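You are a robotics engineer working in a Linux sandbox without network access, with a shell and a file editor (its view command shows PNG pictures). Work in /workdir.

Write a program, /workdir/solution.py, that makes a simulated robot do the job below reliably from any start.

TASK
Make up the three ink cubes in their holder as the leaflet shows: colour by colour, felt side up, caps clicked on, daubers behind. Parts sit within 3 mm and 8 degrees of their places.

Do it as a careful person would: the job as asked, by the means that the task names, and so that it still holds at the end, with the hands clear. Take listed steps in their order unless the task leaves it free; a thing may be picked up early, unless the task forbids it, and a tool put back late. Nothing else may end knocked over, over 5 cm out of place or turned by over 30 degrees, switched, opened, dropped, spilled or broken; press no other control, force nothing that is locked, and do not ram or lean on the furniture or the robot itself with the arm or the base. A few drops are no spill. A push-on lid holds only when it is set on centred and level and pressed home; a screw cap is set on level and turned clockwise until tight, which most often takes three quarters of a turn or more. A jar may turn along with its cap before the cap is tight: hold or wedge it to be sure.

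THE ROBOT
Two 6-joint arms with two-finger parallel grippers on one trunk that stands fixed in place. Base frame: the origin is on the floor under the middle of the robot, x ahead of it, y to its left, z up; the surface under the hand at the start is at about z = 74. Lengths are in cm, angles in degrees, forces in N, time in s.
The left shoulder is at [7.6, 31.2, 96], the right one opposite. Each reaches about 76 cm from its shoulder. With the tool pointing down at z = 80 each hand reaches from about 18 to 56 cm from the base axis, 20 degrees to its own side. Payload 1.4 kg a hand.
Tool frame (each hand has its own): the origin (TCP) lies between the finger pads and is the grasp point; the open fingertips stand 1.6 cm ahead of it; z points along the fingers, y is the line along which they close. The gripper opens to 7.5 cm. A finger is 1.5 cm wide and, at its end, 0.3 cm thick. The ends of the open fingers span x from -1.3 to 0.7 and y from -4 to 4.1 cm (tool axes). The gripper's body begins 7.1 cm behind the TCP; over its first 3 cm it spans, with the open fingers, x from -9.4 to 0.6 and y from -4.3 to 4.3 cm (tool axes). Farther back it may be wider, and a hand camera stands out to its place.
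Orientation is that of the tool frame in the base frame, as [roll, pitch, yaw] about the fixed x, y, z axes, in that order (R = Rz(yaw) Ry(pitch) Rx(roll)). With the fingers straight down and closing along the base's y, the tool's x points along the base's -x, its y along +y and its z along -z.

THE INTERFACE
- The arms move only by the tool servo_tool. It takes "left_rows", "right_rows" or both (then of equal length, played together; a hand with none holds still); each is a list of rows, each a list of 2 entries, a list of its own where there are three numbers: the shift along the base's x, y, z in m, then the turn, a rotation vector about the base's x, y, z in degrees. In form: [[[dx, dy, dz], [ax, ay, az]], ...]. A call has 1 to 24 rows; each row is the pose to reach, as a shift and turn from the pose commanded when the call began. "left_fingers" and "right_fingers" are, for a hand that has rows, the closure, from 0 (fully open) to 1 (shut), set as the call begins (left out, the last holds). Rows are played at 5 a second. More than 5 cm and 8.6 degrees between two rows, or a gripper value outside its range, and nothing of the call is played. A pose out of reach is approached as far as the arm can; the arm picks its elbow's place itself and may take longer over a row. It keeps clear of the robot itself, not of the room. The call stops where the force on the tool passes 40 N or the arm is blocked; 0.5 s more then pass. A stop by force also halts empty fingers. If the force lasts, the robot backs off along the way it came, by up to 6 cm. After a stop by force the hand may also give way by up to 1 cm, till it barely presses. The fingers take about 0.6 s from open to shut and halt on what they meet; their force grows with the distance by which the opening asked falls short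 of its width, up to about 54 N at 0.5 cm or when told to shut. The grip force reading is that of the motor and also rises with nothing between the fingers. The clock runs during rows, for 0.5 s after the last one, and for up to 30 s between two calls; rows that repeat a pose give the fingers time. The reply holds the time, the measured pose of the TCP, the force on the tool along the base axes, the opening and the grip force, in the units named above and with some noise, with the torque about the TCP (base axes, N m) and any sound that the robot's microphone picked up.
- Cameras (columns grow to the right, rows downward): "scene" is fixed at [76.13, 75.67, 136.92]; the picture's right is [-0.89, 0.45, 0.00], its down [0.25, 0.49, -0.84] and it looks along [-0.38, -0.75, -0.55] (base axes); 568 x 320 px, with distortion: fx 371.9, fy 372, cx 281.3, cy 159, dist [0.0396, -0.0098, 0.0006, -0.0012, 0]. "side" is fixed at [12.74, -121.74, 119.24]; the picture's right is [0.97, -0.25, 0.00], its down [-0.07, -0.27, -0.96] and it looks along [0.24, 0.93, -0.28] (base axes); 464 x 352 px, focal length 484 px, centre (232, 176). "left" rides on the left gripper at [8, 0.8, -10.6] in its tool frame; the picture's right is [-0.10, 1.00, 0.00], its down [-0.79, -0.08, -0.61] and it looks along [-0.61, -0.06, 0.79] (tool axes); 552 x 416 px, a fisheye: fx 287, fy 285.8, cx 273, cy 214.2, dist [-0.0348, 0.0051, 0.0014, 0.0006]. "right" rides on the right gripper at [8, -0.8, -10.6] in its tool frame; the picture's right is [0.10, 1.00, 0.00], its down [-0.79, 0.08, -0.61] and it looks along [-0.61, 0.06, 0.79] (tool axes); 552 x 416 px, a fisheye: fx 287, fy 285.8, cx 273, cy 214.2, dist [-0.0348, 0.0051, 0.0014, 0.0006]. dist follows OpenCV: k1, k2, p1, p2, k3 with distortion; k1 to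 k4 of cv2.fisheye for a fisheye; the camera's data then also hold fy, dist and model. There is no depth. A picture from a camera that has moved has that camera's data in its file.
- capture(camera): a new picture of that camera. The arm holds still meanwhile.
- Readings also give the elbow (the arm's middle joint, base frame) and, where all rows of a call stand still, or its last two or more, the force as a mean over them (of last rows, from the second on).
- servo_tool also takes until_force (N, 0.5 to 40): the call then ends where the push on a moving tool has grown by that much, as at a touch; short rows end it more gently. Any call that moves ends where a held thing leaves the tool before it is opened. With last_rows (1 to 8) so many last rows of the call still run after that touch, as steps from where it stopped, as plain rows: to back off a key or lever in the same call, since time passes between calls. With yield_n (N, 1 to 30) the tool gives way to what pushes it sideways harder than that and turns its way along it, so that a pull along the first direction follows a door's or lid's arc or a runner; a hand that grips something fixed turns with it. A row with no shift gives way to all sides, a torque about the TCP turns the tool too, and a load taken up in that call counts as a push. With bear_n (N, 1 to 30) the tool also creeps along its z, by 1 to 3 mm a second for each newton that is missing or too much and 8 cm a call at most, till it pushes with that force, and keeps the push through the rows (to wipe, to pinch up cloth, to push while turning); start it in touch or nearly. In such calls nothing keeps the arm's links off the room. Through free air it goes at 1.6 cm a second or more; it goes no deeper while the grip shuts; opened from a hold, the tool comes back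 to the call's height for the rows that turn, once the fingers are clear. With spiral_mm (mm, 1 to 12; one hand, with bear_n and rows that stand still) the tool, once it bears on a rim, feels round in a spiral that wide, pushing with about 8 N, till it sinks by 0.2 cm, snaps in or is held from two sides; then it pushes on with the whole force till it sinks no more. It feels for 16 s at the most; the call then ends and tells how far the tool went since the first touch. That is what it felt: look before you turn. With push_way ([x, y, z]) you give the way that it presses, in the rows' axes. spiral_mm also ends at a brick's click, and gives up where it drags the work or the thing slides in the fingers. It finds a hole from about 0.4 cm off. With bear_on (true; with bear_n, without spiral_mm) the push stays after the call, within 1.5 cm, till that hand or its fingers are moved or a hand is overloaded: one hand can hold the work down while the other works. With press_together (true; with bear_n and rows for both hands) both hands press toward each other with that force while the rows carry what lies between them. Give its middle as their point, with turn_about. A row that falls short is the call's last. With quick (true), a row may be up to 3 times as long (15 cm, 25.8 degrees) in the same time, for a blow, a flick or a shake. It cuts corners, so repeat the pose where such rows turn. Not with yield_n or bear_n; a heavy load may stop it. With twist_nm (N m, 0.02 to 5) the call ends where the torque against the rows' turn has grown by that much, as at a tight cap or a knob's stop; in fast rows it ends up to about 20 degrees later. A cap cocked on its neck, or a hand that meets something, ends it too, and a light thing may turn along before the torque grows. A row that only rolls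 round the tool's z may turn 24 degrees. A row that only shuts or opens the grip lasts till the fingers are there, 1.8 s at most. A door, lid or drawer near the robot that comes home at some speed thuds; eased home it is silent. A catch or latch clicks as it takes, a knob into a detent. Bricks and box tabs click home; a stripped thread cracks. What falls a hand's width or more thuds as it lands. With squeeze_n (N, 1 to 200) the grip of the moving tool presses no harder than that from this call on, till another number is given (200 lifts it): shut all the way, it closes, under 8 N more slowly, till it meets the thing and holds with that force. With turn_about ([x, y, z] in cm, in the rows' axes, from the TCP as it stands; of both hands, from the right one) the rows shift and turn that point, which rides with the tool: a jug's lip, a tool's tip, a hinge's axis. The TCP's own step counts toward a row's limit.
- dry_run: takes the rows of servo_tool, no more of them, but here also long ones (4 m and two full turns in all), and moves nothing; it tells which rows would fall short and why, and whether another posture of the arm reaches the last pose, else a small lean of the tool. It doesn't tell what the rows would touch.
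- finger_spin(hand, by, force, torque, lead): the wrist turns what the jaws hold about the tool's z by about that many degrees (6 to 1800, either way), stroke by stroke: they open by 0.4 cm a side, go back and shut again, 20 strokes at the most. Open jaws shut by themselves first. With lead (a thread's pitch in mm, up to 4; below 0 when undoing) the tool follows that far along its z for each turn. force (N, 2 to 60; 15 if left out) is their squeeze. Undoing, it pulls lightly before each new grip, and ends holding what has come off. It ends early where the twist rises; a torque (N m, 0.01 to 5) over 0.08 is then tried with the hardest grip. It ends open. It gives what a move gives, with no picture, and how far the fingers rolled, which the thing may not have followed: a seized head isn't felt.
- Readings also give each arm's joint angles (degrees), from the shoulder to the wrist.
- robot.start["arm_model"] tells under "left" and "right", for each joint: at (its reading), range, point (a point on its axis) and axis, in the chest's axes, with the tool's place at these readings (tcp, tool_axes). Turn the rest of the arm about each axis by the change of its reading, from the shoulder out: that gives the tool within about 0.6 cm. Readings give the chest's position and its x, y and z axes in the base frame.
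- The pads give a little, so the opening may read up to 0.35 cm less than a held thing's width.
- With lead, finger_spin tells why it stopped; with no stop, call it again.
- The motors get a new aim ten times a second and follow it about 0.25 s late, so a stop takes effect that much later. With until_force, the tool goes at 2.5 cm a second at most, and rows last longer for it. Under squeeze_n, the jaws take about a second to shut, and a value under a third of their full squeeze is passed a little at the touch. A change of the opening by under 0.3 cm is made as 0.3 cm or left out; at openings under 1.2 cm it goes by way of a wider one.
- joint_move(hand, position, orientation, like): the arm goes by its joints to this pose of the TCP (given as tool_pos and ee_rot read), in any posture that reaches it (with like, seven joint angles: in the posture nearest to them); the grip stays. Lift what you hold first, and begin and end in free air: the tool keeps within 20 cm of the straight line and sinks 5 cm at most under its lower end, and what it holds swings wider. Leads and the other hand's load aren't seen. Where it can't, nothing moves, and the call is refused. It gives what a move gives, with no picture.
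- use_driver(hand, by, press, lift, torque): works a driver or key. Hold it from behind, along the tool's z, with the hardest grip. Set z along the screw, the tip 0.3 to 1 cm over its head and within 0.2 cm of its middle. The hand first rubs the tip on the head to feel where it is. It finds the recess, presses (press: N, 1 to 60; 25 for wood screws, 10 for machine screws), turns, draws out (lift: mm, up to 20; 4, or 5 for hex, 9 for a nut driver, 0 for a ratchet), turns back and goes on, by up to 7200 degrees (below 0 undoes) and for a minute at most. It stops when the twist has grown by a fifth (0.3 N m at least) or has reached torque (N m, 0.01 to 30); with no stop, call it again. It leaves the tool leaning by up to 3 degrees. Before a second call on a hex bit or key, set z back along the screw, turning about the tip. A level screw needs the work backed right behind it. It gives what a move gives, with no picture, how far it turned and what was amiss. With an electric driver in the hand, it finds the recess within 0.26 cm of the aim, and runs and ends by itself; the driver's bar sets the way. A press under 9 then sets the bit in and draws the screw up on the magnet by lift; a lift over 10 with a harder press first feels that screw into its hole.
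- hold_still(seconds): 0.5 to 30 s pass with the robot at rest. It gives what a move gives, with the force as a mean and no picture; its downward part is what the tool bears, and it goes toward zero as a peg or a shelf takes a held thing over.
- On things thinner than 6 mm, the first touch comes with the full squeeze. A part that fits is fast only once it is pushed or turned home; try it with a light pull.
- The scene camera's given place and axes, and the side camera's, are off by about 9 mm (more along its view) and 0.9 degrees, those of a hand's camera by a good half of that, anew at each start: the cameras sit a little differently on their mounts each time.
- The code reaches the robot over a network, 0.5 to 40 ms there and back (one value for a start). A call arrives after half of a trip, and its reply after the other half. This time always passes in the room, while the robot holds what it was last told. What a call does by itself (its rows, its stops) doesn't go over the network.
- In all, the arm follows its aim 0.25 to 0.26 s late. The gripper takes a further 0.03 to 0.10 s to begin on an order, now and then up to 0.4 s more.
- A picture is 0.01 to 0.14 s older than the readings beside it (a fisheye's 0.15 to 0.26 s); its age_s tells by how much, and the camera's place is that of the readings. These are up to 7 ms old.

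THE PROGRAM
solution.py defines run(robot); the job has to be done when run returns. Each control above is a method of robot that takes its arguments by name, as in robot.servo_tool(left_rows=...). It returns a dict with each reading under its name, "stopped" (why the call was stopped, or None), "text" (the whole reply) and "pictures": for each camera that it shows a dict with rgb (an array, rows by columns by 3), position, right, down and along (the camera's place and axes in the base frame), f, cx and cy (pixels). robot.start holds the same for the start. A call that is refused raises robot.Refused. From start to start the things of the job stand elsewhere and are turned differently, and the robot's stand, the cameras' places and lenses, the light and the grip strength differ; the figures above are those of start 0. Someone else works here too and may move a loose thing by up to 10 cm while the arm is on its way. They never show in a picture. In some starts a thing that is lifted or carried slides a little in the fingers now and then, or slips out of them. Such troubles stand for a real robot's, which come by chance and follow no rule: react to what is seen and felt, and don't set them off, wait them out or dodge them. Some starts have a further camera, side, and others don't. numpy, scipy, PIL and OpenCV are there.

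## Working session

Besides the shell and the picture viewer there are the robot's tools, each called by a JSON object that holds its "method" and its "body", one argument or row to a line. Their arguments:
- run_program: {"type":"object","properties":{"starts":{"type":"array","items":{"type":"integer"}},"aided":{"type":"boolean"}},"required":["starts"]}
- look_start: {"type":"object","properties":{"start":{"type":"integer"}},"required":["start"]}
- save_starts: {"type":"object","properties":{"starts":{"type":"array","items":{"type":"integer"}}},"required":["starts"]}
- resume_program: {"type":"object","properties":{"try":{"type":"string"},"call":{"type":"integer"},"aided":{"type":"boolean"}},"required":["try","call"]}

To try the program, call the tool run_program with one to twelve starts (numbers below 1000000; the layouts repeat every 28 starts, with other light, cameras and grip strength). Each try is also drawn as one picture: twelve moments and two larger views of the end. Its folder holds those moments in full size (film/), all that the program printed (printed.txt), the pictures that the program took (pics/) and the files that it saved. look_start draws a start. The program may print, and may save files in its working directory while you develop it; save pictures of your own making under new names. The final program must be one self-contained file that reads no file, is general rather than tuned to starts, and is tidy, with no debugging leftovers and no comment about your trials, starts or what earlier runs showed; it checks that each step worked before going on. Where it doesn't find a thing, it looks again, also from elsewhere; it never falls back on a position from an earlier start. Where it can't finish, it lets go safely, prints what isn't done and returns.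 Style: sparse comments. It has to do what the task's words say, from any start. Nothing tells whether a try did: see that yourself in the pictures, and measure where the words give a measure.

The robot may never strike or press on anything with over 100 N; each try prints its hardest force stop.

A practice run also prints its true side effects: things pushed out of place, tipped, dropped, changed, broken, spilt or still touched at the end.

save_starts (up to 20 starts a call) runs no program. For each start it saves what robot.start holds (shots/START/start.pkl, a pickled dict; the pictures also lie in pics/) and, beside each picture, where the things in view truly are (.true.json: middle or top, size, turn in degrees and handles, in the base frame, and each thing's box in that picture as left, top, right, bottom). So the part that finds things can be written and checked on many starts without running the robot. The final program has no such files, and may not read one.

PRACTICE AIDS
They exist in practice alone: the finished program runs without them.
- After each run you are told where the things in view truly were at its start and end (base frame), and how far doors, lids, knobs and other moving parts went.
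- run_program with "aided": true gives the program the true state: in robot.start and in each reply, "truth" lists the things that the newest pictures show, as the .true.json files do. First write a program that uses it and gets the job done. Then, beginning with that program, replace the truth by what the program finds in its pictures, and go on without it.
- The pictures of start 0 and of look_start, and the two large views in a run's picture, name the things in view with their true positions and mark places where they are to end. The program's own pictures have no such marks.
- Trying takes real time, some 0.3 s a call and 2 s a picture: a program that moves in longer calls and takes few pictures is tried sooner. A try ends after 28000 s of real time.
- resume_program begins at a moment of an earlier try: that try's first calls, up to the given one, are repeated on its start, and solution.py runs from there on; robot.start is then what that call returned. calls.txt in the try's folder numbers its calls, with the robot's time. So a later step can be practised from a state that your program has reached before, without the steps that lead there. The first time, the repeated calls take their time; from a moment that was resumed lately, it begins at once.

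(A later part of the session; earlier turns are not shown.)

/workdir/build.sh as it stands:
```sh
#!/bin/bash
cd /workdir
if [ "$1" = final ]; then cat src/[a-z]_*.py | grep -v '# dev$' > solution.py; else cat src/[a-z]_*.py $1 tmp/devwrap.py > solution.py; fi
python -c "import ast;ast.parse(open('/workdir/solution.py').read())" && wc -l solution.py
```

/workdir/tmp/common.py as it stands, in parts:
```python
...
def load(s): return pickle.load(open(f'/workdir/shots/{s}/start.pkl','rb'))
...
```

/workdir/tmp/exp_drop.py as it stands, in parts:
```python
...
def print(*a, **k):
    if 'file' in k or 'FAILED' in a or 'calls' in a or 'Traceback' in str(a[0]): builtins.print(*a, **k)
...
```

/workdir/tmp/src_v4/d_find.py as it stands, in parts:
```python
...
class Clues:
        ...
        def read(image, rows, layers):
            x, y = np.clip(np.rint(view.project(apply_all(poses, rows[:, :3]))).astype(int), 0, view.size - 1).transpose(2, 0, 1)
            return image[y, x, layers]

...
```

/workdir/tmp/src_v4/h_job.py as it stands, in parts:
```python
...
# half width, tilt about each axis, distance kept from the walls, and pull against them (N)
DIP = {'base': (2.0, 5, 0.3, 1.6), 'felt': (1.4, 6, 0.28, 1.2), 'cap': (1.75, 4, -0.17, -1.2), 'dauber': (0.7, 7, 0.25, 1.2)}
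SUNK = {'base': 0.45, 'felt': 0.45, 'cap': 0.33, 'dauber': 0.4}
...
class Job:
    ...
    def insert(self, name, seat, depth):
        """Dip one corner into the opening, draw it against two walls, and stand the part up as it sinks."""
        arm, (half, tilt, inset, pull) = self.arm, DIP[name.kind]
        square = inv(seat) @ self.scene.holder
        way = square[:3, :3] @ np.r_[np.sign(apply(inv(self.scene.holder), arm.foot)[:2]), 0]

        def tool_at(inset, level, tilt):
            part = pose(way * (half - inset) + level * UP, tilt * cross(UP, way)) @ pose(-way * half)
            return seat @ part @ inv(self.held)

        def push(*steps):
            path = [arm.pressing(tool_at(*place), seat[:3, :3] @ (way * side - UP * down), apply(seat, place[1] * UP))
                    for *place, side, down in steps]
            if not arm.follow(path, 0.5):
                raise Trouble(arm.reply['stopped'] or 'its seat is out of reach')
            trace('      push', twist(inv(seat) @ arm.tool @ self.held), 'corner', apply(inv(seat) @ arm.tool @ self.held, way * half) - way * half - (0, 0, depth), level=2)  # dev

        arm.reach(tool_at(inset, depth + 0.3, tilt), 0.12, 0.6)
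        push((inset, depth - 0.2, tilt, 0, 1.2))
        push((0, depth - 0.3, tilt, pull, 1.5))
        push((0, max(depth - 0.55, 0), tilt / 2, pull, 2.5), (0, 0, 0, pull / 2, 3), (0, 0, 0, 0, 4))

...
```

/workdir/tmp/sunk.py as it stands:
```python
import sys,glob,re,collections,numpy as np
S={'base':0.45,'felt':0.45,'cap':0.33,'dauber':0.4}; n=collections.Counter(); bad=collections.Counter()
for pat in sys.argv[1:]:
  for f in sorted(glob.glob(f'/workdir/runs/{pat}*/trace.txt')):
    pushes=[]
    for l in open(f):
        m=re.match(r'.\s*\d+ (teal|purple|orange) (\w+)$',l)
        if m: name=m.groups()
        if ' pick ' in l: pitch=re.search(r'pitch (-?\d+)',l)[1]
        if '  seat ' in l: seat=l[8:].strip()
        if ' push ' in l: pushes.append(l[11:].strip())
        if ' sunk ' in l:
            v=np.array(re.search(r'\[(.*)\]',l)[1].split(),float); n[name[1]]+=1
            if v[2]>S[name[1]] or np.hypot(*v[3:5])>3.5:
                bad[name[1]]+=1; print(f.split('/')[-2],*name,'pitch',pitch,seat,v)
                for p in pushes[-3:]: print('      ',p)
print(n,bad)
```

```bash
cd /workdir; grep -B6 -A3 'not where' runs/036_start62/trace.txt runs/036_start49/trace.txt | cut -c1-190; cat tmp/pics.py; grep -h ' sight ' runs/03[346]*/trace.txt | awk '{for(i=1;i<=NF;i++) if($i=="sight"){s=$(i+1)/($(i+2)>0?$(i+2):1); b=int(s*20)/20; h[b]++}} END{for(k in h) print k,h[k]}' | sort -n
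```

```text
runs/036_start62/trace.txt-   85   pick right [ 43.90 -19.00  76.64] heading -21 pitch 5 open 5.8 cost 1.9
runs/036_start62/trace.txt-.  86       gap 0.40 0.38
runs/036_start62/trace.txt-.  87       gap 0.23 0.49
runs/036_start62/trace.txt-.  88       gap 0.29 0.54
runs/036_start62/trace.txt-.  89    holder 231 233 [0.04 0.00 0.02 0.00 0.00 0.03]
runs/036_start62/trace.txt-   89    sight 0 48 [0.00 0.00 0.00 0.00 0.00 0.00] z 74.00
runs/036_start62/trace.txt:   89   TROUBLE it is not where it was
runs/036_start62/trace.txt-.  91       gap 0.35 0.37
runs/036_start62/trace.txt-.  92       gap 0.15 0.47
runs/036_start62/trace.txt-.  93    holder 255 259 [-0.06  0.01 -0.01  0.02 -0.04  0.07]
--
runs/036_start49/trace.txt-.  84       gap 0.36 0.37
runs/036_start49/trace.txt-.  86       gap 0.20 0.14
runs/036_start49/trace.txt-   86   pick right [28.14  0.15 76.60] heading 36 pitch 0 open 5.8 cost 1.4
runs/036_start49/trace.txt-.  88       gap 0.16 0.30
runs/036_start49/trace.txt-.  89       gap 0.19 0.22
runs/036_start49/trace.txt-   90    sight 0 48 [-0.00  0.00  0.00  0.00 -0.00  0.00] z 74.00
runs/036_start49/trace.txt:   90   TROUBLE it is not where it was
runs/036_start49/trace.txt-.  92       gap 0.29 0.48
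runs/036_start49/trace.txt-.  94       gap 0.22 0.31
runs/036_start49/trace.txt-.  96       gap 0.31 0.23
# pics.py RUN i j k [lab]: crops round a world point (or the holder), raw pictures
from dev import *
run=sys.argv[1]; P=np.array(eval(sys.argv[2]),float); L=rlog(run); ims=[]; half=70; z=2.6
caps=[i for i,l in enumerate(L) if l[0]=='capture' and i>=int(sys.argv[3])][:int(sys.argv[4])]
for i in caps:
    pic=list(L[i][2]['pictures'].values())[0]; v=View(pic,campose(pic)); c=v.pixels(P)
    M=np.array([[-z,0,(c[0]+half)*z],[0,-z,(c[1]+half)*z]],float)
    for src in (disp(v),showlab(v))[:1+('lab' in sys.argv)]:
        im=cv2.warpAffine(src,M,(int(2*half*z),)*2,flags=cv2.INTER_CUBIC); cv2.putText(im,str(i),(5,25),0,.8,(255,255,0),2); ims.append(im)
tile(ims,int(sys.argv[5]),'a.png')
0 2
0.6 1
0.65 1
0.75 3
0.8 7
0.85 28
0.9 77
0.95 207
1 357
```

```bash
cd /workdir; for r in 036_start62 036_start49; do echo == $r; grep -v '^\.' runs/$r/trace.txt | sed -n 1,22p | cut -c1-170; done; cd tmp; python - <<'EOF'
import pickle,cv2,numpy as np
ims=[]
for r,ii in (('036_start62',(89,93)),('036_start49',(90,))):
    L=pickle.load(open(f'/workdir/runs/{r}/log.pkl','rb'))
    caps=[i for i,l in enumerate(L) if l[0]=='capture' and i>=ii[0]][:2]
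    ims.append(np.hstack([cv2.rotate(list(L[i][2]['pictures'].values())[0]['rgb'][:,:,::-1].copy(),cv2.ROTATE_180) for i in caps]))
cv2.imwrite('/workdir/tmp/a.png',np.vstack(ims))
EOF
```

```text
== 036_start62
   57 survey [ 51.99 -15.38  76.00   0.00   0.00  -0.78] 12 sights 7 17 tips 2
   57 teal base
   59   pick right [47.99  3.91 76.67] heading 51 pitch 20 open 5.8 cost 2.5
   71   seat right heading -1 margin 62 tip 0.94
   81    sunk [-0.00 -0.03  0.09  0.31 -0.09 -0.18]
   85    seated teal base 43 44 0.98 z 0.03
   85 purple base
   85   pick right [ 43.90 -19.00  76.64] heading -21 pitch 5 open 5.8 cost 1.9
   89    sight 0 48 [0.00 0.00 0.00 0.00 0.00 0.00] z 74.00
   89   TROUBLE it is not where it was
   93    strays [ 35.05 -16.68]
   99       fits 84/0 83/0 76/3 68/6 61/28 51/180
   99    locate [ 35.05 -16.68  75.50] 3 score 84 [ 35.02 -16.64  75.05] axis [0.00 0.00 1.00] yaw 70
   99   pick right [ 34.94 -16.61  76.64] heading -20 pitch 5 open 5.8 cost 1.8
  108   seat right heading -1 margin 26 tip 1.00
  119    sunk [-0.01 -0.04  0.06  0.42  0.23  0.07]
  123    seated purple base 44 44 1.00 z 0.07
  123 orange base
  123   pick right [ 56.83 -40.32  76.67] heading -0 pitch 20 open 5.8 cost 2.6
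  133   seat right heading -1 margin 43 tip 0.98
  137    held 61 74 [ 0.01 -0.00 -0.01 -0.02  0.09 -0.03] | slid 67 72 [-0.10 -0.02  0.07 -0.50  1.38 -0.63] SLID w 3.92
  144    sunk [-0.12 -0.03  0.22  0.11  0.37 -0.11]
== 036_start49
   62 survey [47.01 -5.11 76.00  0.00  0.00 -0.21] 12 sights 9 19 tips 2
   62 teal base
   62   pick left [61.29 29.09 76.66] heading 3 pitch 25 open 5.8 cost 2.6
   71   set down left [28.31  0.23 76.66] heading -144 pitch 25
   72       gap 0.70 0.55
   80    lowered [28.14  0.15 74.29] tilt 0.2
   86   pick right [28.14  0.15 76.60] heading 36 pitch 0 open 5.8 cost 1.4
   90    sight 0 48 [-0.00  0.00  0.00  0.00 -0.00  0.00] z 74.00
   90   TROUBLE it is not where it was
   97    strays [27.03  7.13]
  103       fits 81/0 80/0 69/3 68/9 61/29 55/180
  103    locate [27.03  7.13 75.50] 3 score 81 [26.89  7.08 75.05] axis [0.00 0.00 1.00] yaw 35
  105   pick right [26.98  6.95 76.66] heading 125 pitch 10 open 5.8 cost 2.1
  115   seat right heading -0 margin 47 tip 0.93
  119    held 52 70 [-0.01 -0.01  0.03 -0.00  0.02 -0.05] | slid 50 70 [ -0.04  -0.03   0.44   0.45 -11.20   0.09]  w 3.93
  124    sunk [-0.02 -0.03  0.09  0.41  0.29 -0.03]
  128    seated teal base 41 44 0.93 z 0.03
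  128 purple base
  128   pick right [39.55  0.77 76.64] heading -15 pitch 5 open 5.8 cost 2.1
  138   seat right heading -0 margin 26 tip 1.14
  148    sunk [-0.01 -0.04  0.05  0.05  0.15  0.00]
  152    seated purple base 44 44 1.00 z 0.01
```

View /workdir/tmp/a.png

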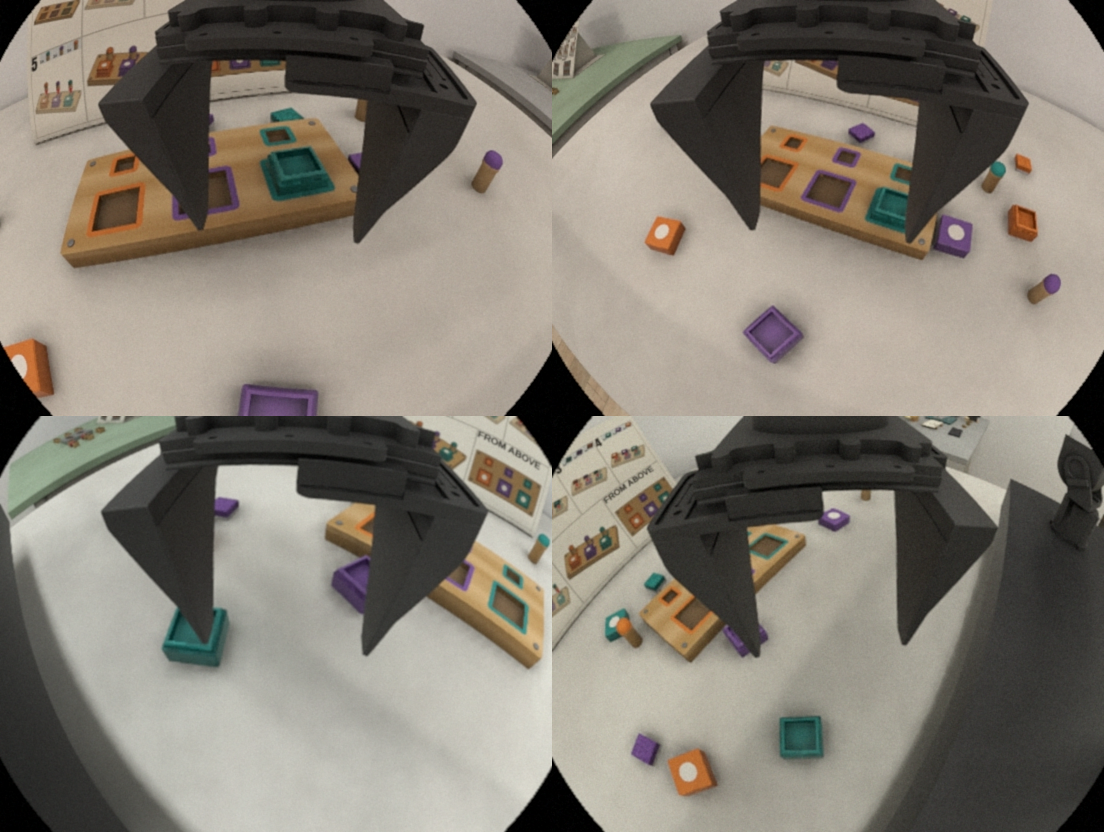

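```bash
cd /workdir; python - <<'EOF'
p='src/h_job.py'; s=open(p).read()
for a,b in [("'base': (2.0, 5, 0.3, 1.6), 'felt': (1.4, 6, 0.28, 1.2)","'base': (2.0, 5, 0.3, 2.0), 'felt': (1.4, 6, 0.28, 2.0)"),
            ("(0, 0, 0, pull / 2, 3)","(0, 0, 0, pull, 3)")]:
    assert s.count(a)==1; s=s.replace(a,b)
open(p,'w').write(s)
EOF
./build.sh
```

```text
1842 solution.py
```

{"method": "run_program", "body": {
  "starts": [69,70,71,72,73,74,75,76,77,78]
}}

```text
start 69: the program ran to its end; ended at 875 s after 488 calls; force stops 0; side effects: none; picture: runs/037_start69/film.png
truly, at the start (base frame, cm): orange cube base middle [36.2, -21.5, 75.0], turned -35.0 degrees; orange felt insert middle [58.6, -46.5, 74.7], turned 1.0 degrees; orange ink dauber middle [64.7, 2.1, 76.4], turned -127.0 degrees; purple cube base middle [57.9, 2.3, 75.0], turned -126.0 degrees; purple felt insert middle [62.9, -7.1, 74.7], turned -44.0 degrees; purple ink dauber middle [39.4, -28.9, 76.4], turned 66.0 degrees; teal cube base middle [40.3, 22.0, 75.0], turned 22.0 degrees; teal felt insert middle [48.0, -45.1, 74.7], turned -144.0 degrees; teal ink dauber middle [48.6, -37.5, 76.4], turned -77.0 degrees; orange cube cap middle [51.0, 18.3, 74.8], turned -54.0 degrees; purple cube cap middle [40.7, -34.3, 74.8], turned -92.0 degrees; teal cube cap middle [50.3, 2.3, 74.8], turned -108.0 degrees
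truly, at the end (base frame, cm): orange cube base middle [46.8, -7.6, 76.3], turned -90.0 degrees; orange felt insert middle [46.7, -7.6, 77.4], turned 0.0 degrees; orange ink dauber middle [52.6, -7.6, 77.7], turned 142.0 degrees; purple cube base middle [46.8, -15.0, 76.3], turned 90.0 degrees; purple felt insert middle [46.8, -15.0, 77.4], turned -90.0 degrees; purple ink dauber middle [52.6, -15.1, 77.7], turned 65.0 degrees; teal cube base middle [46.8, -22.5, 76.3], turned -90.0 degrees; teal felt insert middle [46.8, -22.5, 77.4], turned -90.0 degrees; teal ink dauber middle [52.6, -22.6, 77.7], turned -63.0 degrees; orange cube cap middle [46.8, -7.6, 77.7], turned 0.0 degrees; purple cube cap middle [46.8, -15.0, 77.7], turned 0.0 degrees; teal cube cap middle [46.8, -22.5, 77.7], turned -90.0 degrees
calls 489 pics 119 cpu 30

start 70: the program ran to its end; ended at 960 s after 529 calls; force stops 0; side effects: none; picture: runs/037_start70/film.png
truly, at the start (base frame, cm): orange cube base middle [30.3, -27.3, 75.0], turned 36.0 degrees; orange felt insert middle [50.6, -31.7, 74.7], turned 27.0 degrees; orange ink dauber middle [42.0, 16.0, 76.4], turned -88.0 degrees; purple cube base middle [32.5, -11.3, 75.0], turned 164.0 degrees; purple felt insert middle [60.2, 27.1, 74.7], turned 170.0 degrees; purple ink dauber middle [31.0, -20.0, 76.4], turned -48.0 degrees; teal cube base middle [29.1, 15.4, 75.0], turned 60.0 degrees; teal felt insert middle [61.0, -12.3, 74.7], turned 39.0 degrees; teal ink dauber middle [52.4, -25.7, 76.4], turned -74.0 degrees; orange cube cap middle [50.8, 23.6, 74.8], turned -90.0 degrees; purple cube cap middle [43.1, -25.4, 74.8], turned -77.0 degrees; teal cube cap middle [53.5, 16.2, 74.8],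 turned -104.0 degrees
truly, at the end (base frame, cm): orange cube base middle [46.8, 2.4, 76.3], turned 180.0 degrees; orange felt insert middle [46.9, 2.4, 77.4], turned 0.0 degrees; orange ink dauber middle [52.6, 2.5, 77.7], turned -88.0 degrees; purple cube base middle [46.7, -5.0, 76.3], turned 90.0 degrees; purple felt insert middle [46.7, -5.0, 77.4], turned -180.0 degrees; purple ink dauber middle [52.6, -5.0, 77.7], turned -78.0 degrees; teal cube base middle [46.7, -12.5, 76.3], turned 0.0 degrees; teal felt insert middle [46.8, -12.5, 77.4], turned 0.0 degrees; teal ink dauber middle [52.6, -12.6, 77.7], turned -74.0 degrees; orange cube cap middle [46.8, 2.4, 77.7], turned -90.0 degrees; purple cube cap middle [46.7, -5.0, 77.7], turned -90.0 degrees; teal cube cap middle [46.7, -12.5, 77.7], turned 90.0 degrees
orange base: it is not where it was
calls 530 pics 124 cpu 40

start 71: the program ran to its end; ended at 814 s after 436 calls; force stops 0; side effects: none; picture: runs/037_start71/film.png
truly, at the start (base frame, cm): orange cube base middle [44.0, -39.6, 75.0], turned 32.0 degrees; orange felt insert middle [40.3, -8.6, 74.7], turned -107.0 degrees; orange ink dauber middle [50.7, 21.8, 76.4], turned -91.0 degrees; purple cube base middle [57.5, 3.3, 75.0], turned 104.0 degrees; purple felt insert middle [56.8, 23.5, 74.7], turned -64.0 degrees; purple ink dauber middle [37.8, -26.8, 76.4], turned -53.0 degrees; teal cube base middle [39.9, 15.9, 75.0], turned -173.0 degrees; teal felt insert middle [62.7, 11.5, 74.7], turned -9.0 degrees; teal ink dauber middle [50.7, -23.0, 76.4], turned -122.0 degrees; orange cube cap middle [41.3, 31.3, 74.8], turned -104.0 degrees; purple cube cap middle [54.3, -17.3, 74.8], turned -79.0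 degrees; teal cube cap middle [56.4, 16.8, 74.8], turned -85.0 degrees
truly, at the end (base frame, cm): orange cube base middle [46.8, 7.5, 76.3], turned 90.0 degrees; orange felt insert middle [46.8, 7.4, 77.4], turned -90.0 degrees; orange ink dauber middle [52.6, 7.5, 77.7], turned -77.0 degrees; purple cube base middle [46.8, -0.1, 76.3], turned 90.0 degrees; purple felt insert middle [46.7, 0.0, 77.4], turned -90.0 degrees; purple ink dauber middle [52.6, -0.1, 77.7], turned -38.0 degrees; teal cube base middle [46.8, -7.6, 76.3], turned -180.0 degrees; teal felt insert middle [46.8, -7.5, 77.4], turned 0.0 degrees; teal ink dauber middle [52.6, -7.5, 77.7], turned -137.0 degrees; orange cube cap middle [46.8, 7.5, 77.7], turned -90.0 degrees; purple cube cap middle [46.8, -0.1, 77.7], turned -90.0 degrees; teal cube cap middle [46.8, -7.6, 77.7], turned -90.0 degrees
calls 437 pics 107 cpu 32

start 72: the program ran to its end; ended at 995 s after 558 calls; force stops 0; side effects: none; picture: runs/037_start72/film.png
truly, at the start (base frame, cm): orange cube base middle [59.9, -56.0, 75.0], turned -134.0 degrees; orange felt insert middle [50.1, -37.3, 74.7], turned -73.0 degrees; orange ink dauber middle [58.8, 1.9, 76.4], turned -97.0 degrees; purple cube base middle [34.9, -4.0, 75.0], turned 12.0 degrees; purple felt insert middle [62.0, -12.0, 74.7], turned -13.0 degrees; purple ink dauber middle [44.6, -39.8, 76.4], turned -13.0 degrees; teal cube base middle [36.2, 10.4, 75.0], turned -156.0 degrees; teal felt insert middle [58.7, -20.0, 74.7], turned -71.0 degrees; teal ink dauber middle [65.1, -21.2, 76.4], turned -103.0 degrees; orange cube cap middle [51.5, 15.5, 74.8], turned -112.0 degrees; purple cube cap middle [37.7, -31.4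, 74.8], turned -104.0 degrees; teal cube cap middle [62.1, 12.0, 74.8], turned -51.0 degrees
truly, at the end (base frame, cm): orange cube base middle [46.7, -7.5, 76.3], turned 0.0 degrees; orange felt insert middle [46.7, -7.5, 77.4], turned -90.0 degrees; orange ink dauber middle [52.5, -7.5, 77.7], turned -97.0 degrees; purple cube base middle [46.7, -15.0, 76.3], turned 0.0 degrees; purple felt insert middle [46.8, -15.0, 77.4], turned 0.0 degrees; purple ink dauber middle [52.6, -15.0, 77.7], turned 2.0 degrees; teal cube base middle [46.8, -22.5, 76.3], turned -180.0 degrees; teal felt insert middle [46.8, -22.5, 77.4], turned -90.0 degrees; teal ink dauber middle [52.6, -22.5, 77.7], turned -117.0 degrees; orange cube cap middle [46.7, -7.5, 77.7], turned -90.0 degrees; purple cube cap middle [46.7, -15.0, 77.7], turned -90.0 degrees; teal cube cap middle [46.8, -22.5, 77.7], turned -90.0 degrees
orange base: it is held too low
orange base: stopped in row 6 (right hand): the held thing left the tool; the commanded pose is now the measured one
calls 559 pics 123 cpu 40

start 73: the program ran to its end; ended at 904 s after 492 calls; force stops 0; side effects: none; picture: runs/037_start73/film.png
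truly, at the start (base frame, cm): orange cube base middle [59.4, -26.5, 75.0], turned 78.0 degrees; orange felt insert middle [58.3, 1.4, 74.7], turned 122.0 degrees; orange ink dauber middle [49.1, 23.0, 76.4], turned -110.0 degrees; purple cube base middle [39.3, -3.2, 75.0], turned 65.0 degrees; purple felt insert middle [35.7, 8.5, 74.7], turned -180.0 degrees; purple ink dauber middle [37.8, -36.7, 76.4], turned -22.0 degrees; teal cube base middle [57.3, 36.4, 75.0], turned 161.0 degrees; teal felt insert middle [45.5, -33.7, 74.7], turned 123.0 degrees; teal ink dauber middle [53.5, -20.8, 76.4], turned -104.0 degrees; orange cube cap middle [39.7, 16.9, 74.8], turned -68.0 degrees; purple cube cap middle [42.2, -19.4, 74.8], turned -122.0 degrees; teal cube cap middle [68.4, 18.3, 74.8], turned -65.0 degrees
truly, at the end (base frame, cm): orange cube base middle [46.8, 2.4, 76.3], turned 90.0 degrees; orange felt insert middle [46.8, 2.4, 77.4], turned 90.0 degrees; orange ink dauber middle [52.6, 2.5, 77.7], turned -110.0 degrees; purple cube base middle [46.8, -5.0, 76.3], turned 90.0 degrees; purple felt insert middle [46.8, -5.0, 77.4], turned 90.0 degrees; purple ink dauber middle [52.5, -5.1, 77.7], turned -7.0 degrees; teal cube base middle [46.7, -12.5, 76.3], turned -90.0 degrees; teal felt insert middle [46.7, -12.5, 77.4], turned 90.0 degrees; teal ink dauber middle [52.5, -12.6, 77.7], turned -119.0 degrees; orange cube cap middle [46.8, 2.4, 77.7], turned -90.0 degrees; purple cube cap middle [46.8, -5.0, 77.7], turned -180.0 degrees; teal cube cap middle [46.7, -12.5, 77.7], turned -180.0 degrees
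teal base: it is not where it was
calls 493 pics 117 cpu 35

start 74: the program ran to its end; ended at 719 s after 371 calls; force stops 0; side effects: none; picture: runs/037_start74/film.png
truly, at the start (base frame, cm): orange cube base middle [63.6, -15.5, 75.0], turned -26.0 degrees; orange felt insert middle [53.5, -32.3, 74.7], turned 14.0 degrees; orange ink dauber middle [61.4, 16.5, 76.4], turned -55.0 degrees; purple cube base middle [55.5, 13.0, 75.0], turned -120.0 degrees; purple felt insert middle [35.1, 10.4, 74.7], turned 53.0 degrees; purple ink dauber middle [34.0, -33.0, 76.4], turned 104.0 degrees; teal cube base middle [57.3, 30.0, 75.0], turned 92.0 degrees; teal felt insert middle [41.1, -1.2, 74.7], turned -116.0 degrees; teal ink dauber middle [59.1, -7.3, 76.4], turned -78.0 degrees; orange cube cap middle [41.8, 14.4, 74.8], turned 96.0 degrees; purple cube cap middle [48.4, -23.1, 74.8], turned -76.0 degrees; teal cube cap middle [67.2, 9.9, 74.8], turned -73.0 degrees
truly, at the end (base frame, cm): orange cube base middle [46.8, 2.4, 76.4], turned 90.0 degrees; orange felt insert middle [46.7, 2.4, 77.4], turned 0.0 degrees; orange ink dauber middle [61.4, 16.5, 76.4], turned -55.0 degrees; purple cube base middle [46.8, -5.1, 76.4], turned -90.0 degrees; purple felt insert middle [46.7, -5.1, 77.4], turned 0.0 degrees; purple ink dauber middle [34.0, -33.0, 76.4], turned 104.0 degrees; teal cube base middle [46.8, -12.6, 76.4], turned 0.0 degrees; teal felt insert middle [46.7, -12.5, 77.4], turned -91.0 degrees; teal ink dauber middle [59.1, -7.3, 76.4], turned -78.0 degrees; orange cube cap middle [41.8, 14.4, 74.8], turned 96.0 degrees; purple cube cap middle [48.4, -23.1, 74.8], turned -76.0 degrees; teal cube cap middle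 [66.3, 13.5, 74.8], turned -73.0 degrees
teal cap: the grip has to be planned anew
teal cap: it is out of reach or hemmed in
teal cap: it is out of reach or hemmed in
teal cap: it is out of reach or hemmed in
teal cap: it is out of reach or hemmed in
teal cap: it is out of reach or hemmed in
Not done: teal cap, purple cap, orange cap, teal dauber, purple dauber, orange dauber
calls 372 pics 91 cpu 32

start 75: the program ran to its end; ended at 1025 s after 545 calls; force stops 0; side effects: none; picture: runs/037_start75/film.png
truly, at the start (base frame, cm): orange cube base middle [48.5, -41.4, 75.0], turned 12.0 degrees; orange felt insert middle [63.5, -18.9, 74.7], turned -78.0 degrees; orange ink dauber middle [58.0, 14.1, 76.4], turned -104.0 degrees; purple cube base middle [41.1, 33.9, 75.0], turned 129.0 degrees; purple felt insert middle [57.1, -10.8, 74.7], turned 142.0 degrees; purple ink dauber middle [38.3, -26.1, 76.4], turned -162.0 degrees; teal cube base middle [62.1, 5.9, 75.0], turned 64.0 degrees; teal felt insert middle [33.8, 4.0, 74.7], turned -96.0 degrees; teal ink dauber middle [57.5, -18.0, 76.4], turned -75.0 degrees; orange cube cap middle [49.3, 24.9, 74.8], turned -177.0 degrees; purple cube cap middle [49.0, -15.5, 74.8], turned -97.0 degrees; teal cube cap middle [59.9, 22.6, 74.8], turned -115.0 degrees
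truly, at the end (base frame, cm): orange cube base middle [46.8, 7.5, 76.3], turned 0.0 degrees; orange felt insert middle [46.8, 7.4, 77.4], turned -90.0 degrees; orange ink dauber middle [52.6, 7.5, 77.7], turned -89.0 degrees; purple cube base middle [46.8, -0.1, 76.3], turned 90.0 degrees; purple felt insert middle [46.8, 0.0, 77.4], turned 180.0 degrees; purple ink dauber middle [52.6, -0.1, 77.7], turned -147.0 degrees; teal cube base middle [46.8, -7.6, 76.3], turned 0.0 degrees; teal felt insert middle [46.8, -7.5, 77.4], turned 180.0 degrees; teal ink dauber middle [52.6, -7.6, 77.7], turned -90.0 degrees; orange cube cap middle [46.8, 7.5, 77.7], turned 180.0 degrees; purple cube cap middle [46.8, -0.1, 77.7], turned -180.0 degrees; teal cube cap middle [46.8, -7.6, 77.7], turned -90.0 degrees
calls 546 pics 132 cpu 46

start 76: the program ran to its end; ended at 1118 s after 597 calls; force stops 0; side effects: none; picture: runs/037_start76/film.png
truly, at the start (base frame, cm): orange cube base middle [54.3, -37.9, 75.0], turned 35.0 degrees; orange felt insert middle [72.5, -38.0, 74.7], turned -141.0 degrees; orange ink dauber middle [45.9, 19.9, 76.4], turned -119.0 degrees; purple cube base middle [46.1, 34.7, 75.0], turned 106.0 degrees; purple felt insert middle [42.7, -8.4, 74.7], turned 157.0 degrees; purple ink dauber middle [36.7, -21.2, 76.4], turned -126.0 degrees; teal cube base middle [50.5, 14.7, 75.0], turned -5.0 degrees; teal felt insert middle [36.5, -35.5, 74.7], turned -32.0 degrees; teal ink dauber middle [59.7, -15.3, 76.4], turned -62.0 degrees; orange cube cap middle [37.9, 14.8, 74.8], turned -152.0 degrees; purple cube cap middle [46.7, -17.3, 74.8], turned -69.0 degrees; teal cube cap middle [55.7, 35.4, 74.8], turned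 141.0 degrees
truly, at the end (base frame, cm): orange cube base middle [51.8, 7.5, 76.3], turned 180.0 degrees; orange felt insert middle [51.8, 7.5, 77.4], turned 0.0 degrees; orange ink dauber middle [57.6, 7.5, 77.7], turned -118.0 degrees; purple cube base middle [51.8, 0.0, 76.3], turned 90.0 degrees; purple felt insert middle [51.9, 0.0, 77.4], turned -180.0 degrees; purple ink dauber middle [57.6, 0.0, 77.7], turned -81.0 degrees; teal cube base middle [51.8, -7.5, 76.3], turned 0.0 degrees; teal felt insert middle [51.9, -7.5, 77.4], turned 0.0 degrees; teal ink dauber middle [57.5, -7.6, 77.7], turned -62.0 degrees; orange cube cap middle [51.8, 7.5, 77.7], turned -90.0 degrees; purple cube cap middle [51.8, 0.0, 77.7], turned -90.0 degrees; teal cube cap middle [51.8, -7.5, 77.7], turned 0.0 degrees
teal base: it is not where it was
calls 598 pics 135 cpu 37

start 77: the program ran to its end; ended at 1081 s after 582 calls; force stops 0; side effects: none; picture: runs/037_start77/film.png
truly, at the start (base frame, cm): orange cube base middle [76.4, -28.7, 75.0], turned 116.0 degrees; orange felt insert middle [24.1, -22.4, 74.7], turned 150.0 degrees; orange ink dauber middle [52.9, 10.4, 76.4], turned -101.0 degrees; purple cube base middle [39.2, 0.7, 75.0], turned 75.0 degrees; purple felt insert middle [39.5, 19.0, 74.7], turned 18.0 degrees; purple ink dauber middle [41.9, -36.1, 76.4], turned -128.0 degrees; teal cube base middle [61.4, 29.0, 75.0], turned -172.0 degrees; teal felt insert middle [59.4, 1.7, 74.7], turned -167.0 degrees; teal ink dauber middle [65.2, -17.0, 76.4], turned -116.0 degrees; orange cube cap middle [33.5, 16.9, 74.8], turned 61.0 degrees; purple cube cap middle [42.6, -25.0, 74.8], turned -100.0 degrees; teal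 cube cap middle [58.5, 11.0, 74.8], turned -30.0 degrees
truly, at the end (base frame, cm): orange cube base middle [46.8, 2.4, 76.3], turned 180.0 degrees; orange felt insert middle [46.9, 2.5, 77.4], turned -90.0 degrees; orange ink dauber middle [52.6, 2.5, 77.7], turned -86.0 degrees; purple cube base middle [46.8, -5.0, 76.3], turned 90.0 degrees; purple felt insert middle [46.9, -4.9, 77.4], turned 0.0 degrees; purple ink dauber middle [52.6, -5.1, 77.7], turned -114.0 degrees; teal cube base middle [46.7, -12.5, 76.3], turned -90.0 degrees; teal felt insert middle [46.8, -12.5, 77.4], turned 180.0 degrees; teal ink dauber middle [52.6, -12.6, 77.7], turned -132.0 degrees; orange cube cap middle [46.8, 2.4, 77.7], turned 90.0 degrees; purple cube cap middle [46.8, -5.0, 77.7], turned -90.0 degrees; teal cube cap middle [46.7, -12.5, 77.7], turned -90.0 degrees
teal base: it is not where it was
calls 583 pics 137 cpu 40

start 78: the program ran to its end; ended at 921 s after 494 calls; force stops 0; side effects: none; picture: runs/037_start78/film.png
truly, at the start (base frame, cm): orange cube base middle [47.3, -40.9, 75.0], turned -155.0 degrees; orange felt insert middle [53.6, -32.3, 74.7], turned 40.0 degrees; orange ink dauber middle [44.0, 13.6, 76.4], turned -180.0 degrees; purple cube base middle [62.2, -1.8, 75.0], turned -24.0 degrees; purple felt insert middle [59.9, 5.4, 74.7], turned -45.0 degrees; purple ink dauber middle [47.5, -32.7, 76.4], turned -123.0 degrees; teal cube base middle [27.8, -1.7, 75.0], turned -122.0 degrees; teal felt insert middle [29.4, -8.4, 74.7], turned -36.0 degrees; teal ink dauber middle [54.9, -23.0, 76.4], turned -70.0 degrees; orange cube cap middle [49.6, 17.1, 74.8], turned -125.0 degrees; purple cube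 cap middle [42.7, -27.0, 74.8], turned -104.0 degrees; teal cube cap middle [60.3, 13.1, 74.8], turned -153.0 degrees
truly, at the end (base frame, cm): orange cube base middle [46.8, 2.5, 76.3], turned -180.0 degrees; orange felt insert middle [46.9, 2.4, 77.4], turned 0.0 degrees; orange ink dauber middle [52.6, 2.5, 77.7], turned -166.0 degrees; purple cube base middle [46.8, -5.0, 76.3], turned -90.0 degrees; purple felt insert middle [46.8, -4.9, 77.4], turned 0.0 degrees; purple ink dauber middle [52.6, -5.0, 77.7], turned -107.0 degrees; teal cube base middle [46.8, -12.5, 76.3], turned 180.0 degrees; teal felt insert middle [46.9, -12.5, 77.4], turned -90.0 degrees; teal ink dauber middle [52.6, -12.5, 77.7], turned -84.0 degrees; orange cube cap middle [46.8, 2.5, 77.7], turned -90.0 degrees; purple cube cap middle [46.8, -5.0, 77.7], turned -90.0 degrees; teal cube cap middle [46.8, -12.5, 77.7], turned 0.0 degrees
teal base: the grip has to be planned anew
calls 495 pics 120 cpu 37
```

```bash
cd /workdir; python tmp/sunk.py 037 | grep -v push; grep -v '^\.' runs/037_start74/trace.txt | sed -n '/teal cap/,$p' | cut -c1-170; cd tmp; python - <<'EOF'
import pickle,cv2,numpy as np
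L=pickle.load(open('/workdir/runs/037_start74/log.pkl','rb'))
caps=[i for i,l in enumerate(L) if l[0]=='capture']; print(caps[-10:])
ims=[cv2.rotate(list(L[i][2]['pictures'].values())[0]['rgb'][:,:,::-1].copy(),cv2.ROTATE_180) for i in (caps[-6],caps[-1])]
cv2.imwrite('/workdir/tmp/a.png',np.hstack(ims))
EOF
```

```text
Counter({'base': 30, 'felt': 30, 'cap': 27, 'dauber': 27}) Counter()
  274 teal cap
  277   pick left [66.63  9.36 76.20] heading 12 pitch 40 open 5.8 cost 6.1
  281   TROUBLE the grip has to be planned anew
  282   drag left [67.69  9.67 73.76]
  287    by 55.000000000000156 [-0.74 -0.67  0.00]
  291    by 60.0 [0.31 0.95 0.00]
  298    noted teal cap [67.88 10.19 74.00] was [68.27 12.04 73.57] 0.53
  298    by 57.50000000000008 [-0.21  0.98  0.00]
  305    by 57.83493649053897 [-0.69  0.73  0.00]
  311       gap 0.78 0.98
  312    by 57.50000000000008 [-0.96  0.28  0.00]
  319    by 58.75000000000004 [-0.24  0.97  0.00]
  327   TROUBLE it is out of reach or hemmed in
  328   drag left [66.43 13.62 73.67]
  333    by 57.83493649053897 [-0.97 -0.25  0.00]
  337    sight 78 92 [ 0.26  0.28 -0.17  0.27  0.31  0.74] z 73.56
  337   TROUBLE it is out of reach or hemmed in
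  338   drag left [66.72 13.61 73.56]
  343    by 57.83493649053897 [-0.97 -0.25  0.00]
  347   TROUBLE it is out of reach or hemmed in
  348   drag left [66.75 13.66 73.58]
  353    by 57.83493649053897 [-0.97 -0.25  0.00]
  357   TROUBLE it is out of reach or hemmed in
  358   drag left [66.85 13.65 73.63]
  363    by 57.83493649053897 [-0.97 -0.25  0.00]
  367   TROUBLE it is out of reach or hemmed in
[337, 342, 343, 347, 352, 353, 357, 362, 363, 367]
```

View /workdir/tmp/a.png

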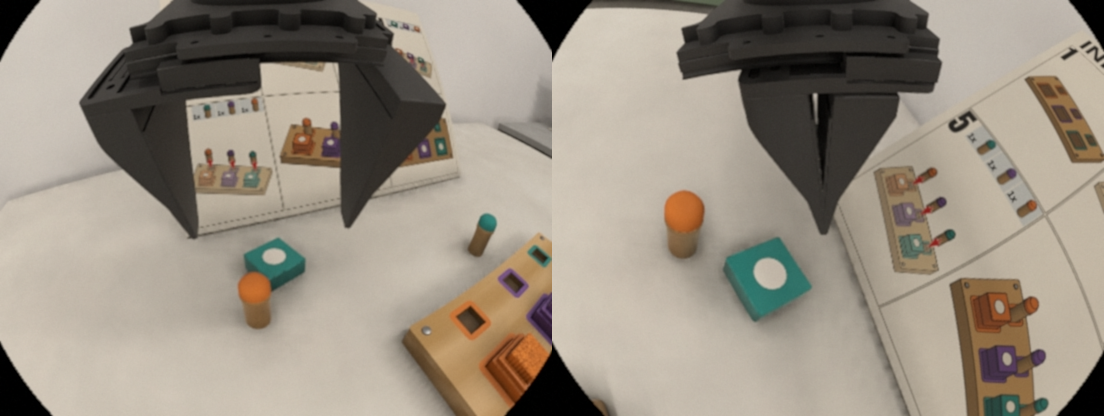

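```bash
cd /workdir; grep -H 'noted' runs/0{2,3}*/trace.txt | grep -v None | python -c "
import sys,re,numpy as np
seen=set()
for l in sys.stdin:
    a,b=[np.array(x.split(),float) for x in re.findall(r'\[(.*?)\]',l)[:2]]
    d=np.linalg.norm((a-b)[:2]); k=(l.split('/')[1][4:],*l.split()[3:5])
    if d>3.5 and k not in seen: seen.add(k); print(l.split('/')[1],*l.split()[3:5],b[:2],'->',a[:2],'%.1f'%d)
"; grep -H -E 'drag|nudge' runs/03[3-7]*/trace.txt | cut -c1-90; sed -n 1,40p tmp/dev.py; ls shots | tr '\n' ' '; ls shots/3 shots/3/pics
```

```text
020_start11 purple cap [ 47.85 -33.44] -> [ 40.5  -30.88] 7.8
020_start8 orange cap [39.78 31.43] -> [48.5  27.82] 9.4
022_start15 purple felt [56.99 23.78] -> [ 39.41 -19.05] 46.3
023_start27 teal base [31.2  12.65] -> [24.62 10.69] 6.9
026_start10 teal felt [ 53.   -37.79] -> [ 51.33 -21.13] 16.7
026_start13 teal base [40.35 22.84] -> [35.05 17.37] 7.6
026_start2 teal felt [ 72.35 -28.72] -> [56.01 -6.13] 27.9
028_start21 purple base [39.42  1.2 ] -> [32.57  0.98] 6.9
029_start17 teal base [30.14 -0.05] -> [34.63 -7.95] 9.1
029_start25 teal base [36.54 -4.79] -> [37.46  4.45] 9.3
033_start48 teal dauber [ 61.49 -16.18] -> [ 53.6  -22.26] 10.0
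034_start52 orange base [ 25.49 -12.53] -> [24.38 -7.3 ] 5.3
034_start55 teal base [31.21 12.64] -> [25.58 14.17] 5.8
034_start56 teal felt [39.97  6.41] -> [36.95 -1.86] 8.8
034_start58 teal cap [59.12 20.71] -> [56.53 15.96] 5.4
037_start78 teal base [27.92 -1.57] -> [29.61  4.06] 5.9
runs/033_start45/trace.txt:  229   drag left [68.84 18.12 74.00]
runs/033_start46/trace.txt:  176   drag right [41.36 -1.03 74.00]
runs/033_start46/trace.txt:  261   drag left [67.41  9.32 74.00]
runs/033_start48/trace.txt:  323   drag right [ 72.93 -38.26  74.00]
runs/033_start49/trace.txt:  152   drag right [ 76.35 -28.81  74.00]
runs/033_start49/trace.txt:  242   drag left [59.76  1.64 74.00]
runs/034_start55/trace.txt:  143   drag right [ 74.69 -37.46  74.00]
runs/034_start57/trace.txt:  193   drag left [78.32 29.69 74.00]
runs/036_start49/trace.txt:  152   drag right [ 76.41 -28.82  74.00]
runs/036_start49/trace.txt:  237   drag left [59.69  1.62 74.00]
runs/036_start57/trace.txt:  279   drag left [78.32 29.72 74.00]
runs/037_start74/trace.txt:  189   drag right [41.32 -1.20 74.00]
runs/037_start74/trace.txt:  282   drag left [67.69  9.67 73.76]
runs/037_start74/trace.txt:  328   drag left [66.43 13.62 73.67]
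runs/037_start74/trace.txt:  338   drag left [66.72 13.61 73.56]
runs/037_start74/trace.txt:  348   drag left [66.75 13.66 73.58]
runs/037_start74/trace.txt:  358   drag left [66.85 13.65 73.63]
runs/037_start75/trace.txt:  192   drag right [ 57.13 -10.40  74.00]
runs/037_start76/trace.txt:  276   drag right [ 72.93 -38.32  74.00]
runs/037_start77/trace.txt:  154   drag right [ 76.26 -28.96  74.00]
runs/037_start77/trace.txt:  240   drag left [59.57  1.55 74.00]
import glob,sys,pickle,json
_src=''.join(open(f).read() for f in sorted(glob.glob('/workdir/src/[a-z]_*.py')))
exec(compile(_src,'sol','exec'))
def trace(*a,level=1): pass
np.set_printoptions(precision=2,suppress=True,linewidth=170)
from common import load,truth
def campose(p):
    T=np.eye(4); u,_,v=np.linalg.svd(np.array([p['right'],p['down'],p['along']]).T); T[:3,:3]=u@v; T[:3,3]=p['position']; return T
def tkey(n):
    w=n.split(); return Name(w[0],{'base':'base','insert':'felt','cap':'cap','dauber':'dauber'}.get(w[-1]))
def tpose(t): return upright(t['centre'][0],t['centre'][1],t['foot_top_z'][0],t['yaw'])
def showlab(v):
    return np.array([[0,160,160],[160,60,200],[255,110,0],[150,120,60],[255,255,255],[40,40,40],[128,128,128]],np.uint8)[v.label]
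def disp(v): return (np.clip(v.light**(1/2.2)*.85,0,1)*255).astype(np.uint8)
def crop_fit(v,T,measure,half=60,z=3,span=1.5,centre=(0,0,1)):
    pts,tg,n,w,_=measure(T,span); px=v.project(apply(T,pts)); c=np.rint(v.project(apply(T,[centre]))[0])
    M=np.array([[-z,0,(c[0]+half)*z],[0,-z,(c[1]+half)*z]],float); im=cv2.warpAffine(disp(v),M,(2*half*z,2*half*z),flags=cv2.INTER_CUBIC)
    for p,t,ww in zip(px,tg,w):
        cv2.circle(im,tuple(np.rint((M[:,:2]@p+M[:,2])*16).astype(int)),16,(0,255,0) if ww>0 and np.linalg.norm(p-t)<.45*span else (255,0,0) if ww>0 else (0,0,255),-1,cv2.LINE_AA,4)
    return im
def tile(ims,cols,out):
    H=max(i.shape[0] for i in ims); W=max(i.shape[1] for i in ims); ims=[cv2.copyMakeBorder(i,0,H-i.shape[0],0,W-i.shape[1],0) for i in ims]
    while len(ims)%cols: ims.append(ims[0]*0)
    cv2.imwrite(out,np.vstack([np.hstack(ims[i:i+cols]) for i in range(0,len(ims),cols)])[:,:,::-1])
def rlog(run): return pickle.load(open(f'/workdir/runs/{run}/log.pkl','rb'))
def rpose(r,h):
    T=pose(r[h+'_tool_pos']); T[:3,:3]=Rotation.from_euler('xyz',r[h+'_ee_rot'],degrees=True).as_matrix(); return T
def moves(L):
    cmd={h:rpose(L[0][2],h) for h in SIDE}; prev=L[0][2]
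    for i,(n,k,r) in enumerate(L):
        if n!='servo_tool': continue
        for h in SIDE:
            if h+'_rows' in k:
                d,a=k[h+'_rows'][-1]; c0=cmd[h]; c=pose(turn=a)@c0; c[:3,3]=c0[:3,3]+np.array(d)*100; cmd[h]=c
                if r['stopped'] or 'bear_n' in k: cmd[h]=rpose(r,h)
                yield i,h,k,c0,c,prev,r
        prev=r
def fits(run): return pickle.load(open(f'/workdir/runs/{run}/fits.pkl','rb'))
def fview(L,f): return View(L[f['i']][2]['pictures'][f['hand']],f['camera'])
0 1 10 11 12 13 14 15 16 17 18 19 2 20 21 22 23 24 25 26 27 28 29 3 30 31 32 33 34 35 36 37 38 39 4 5 6 7 8 9 shots/3:
pics
start.pkl

shots/3/pics:
000_left.json
000_left.png
000_left.true.json
000_right.json
000_right.png
000_right.true.json
000_scene.json
000_scene.png
000_scene.true.json
000_side.json
000_side.png
000_side.true.json
```

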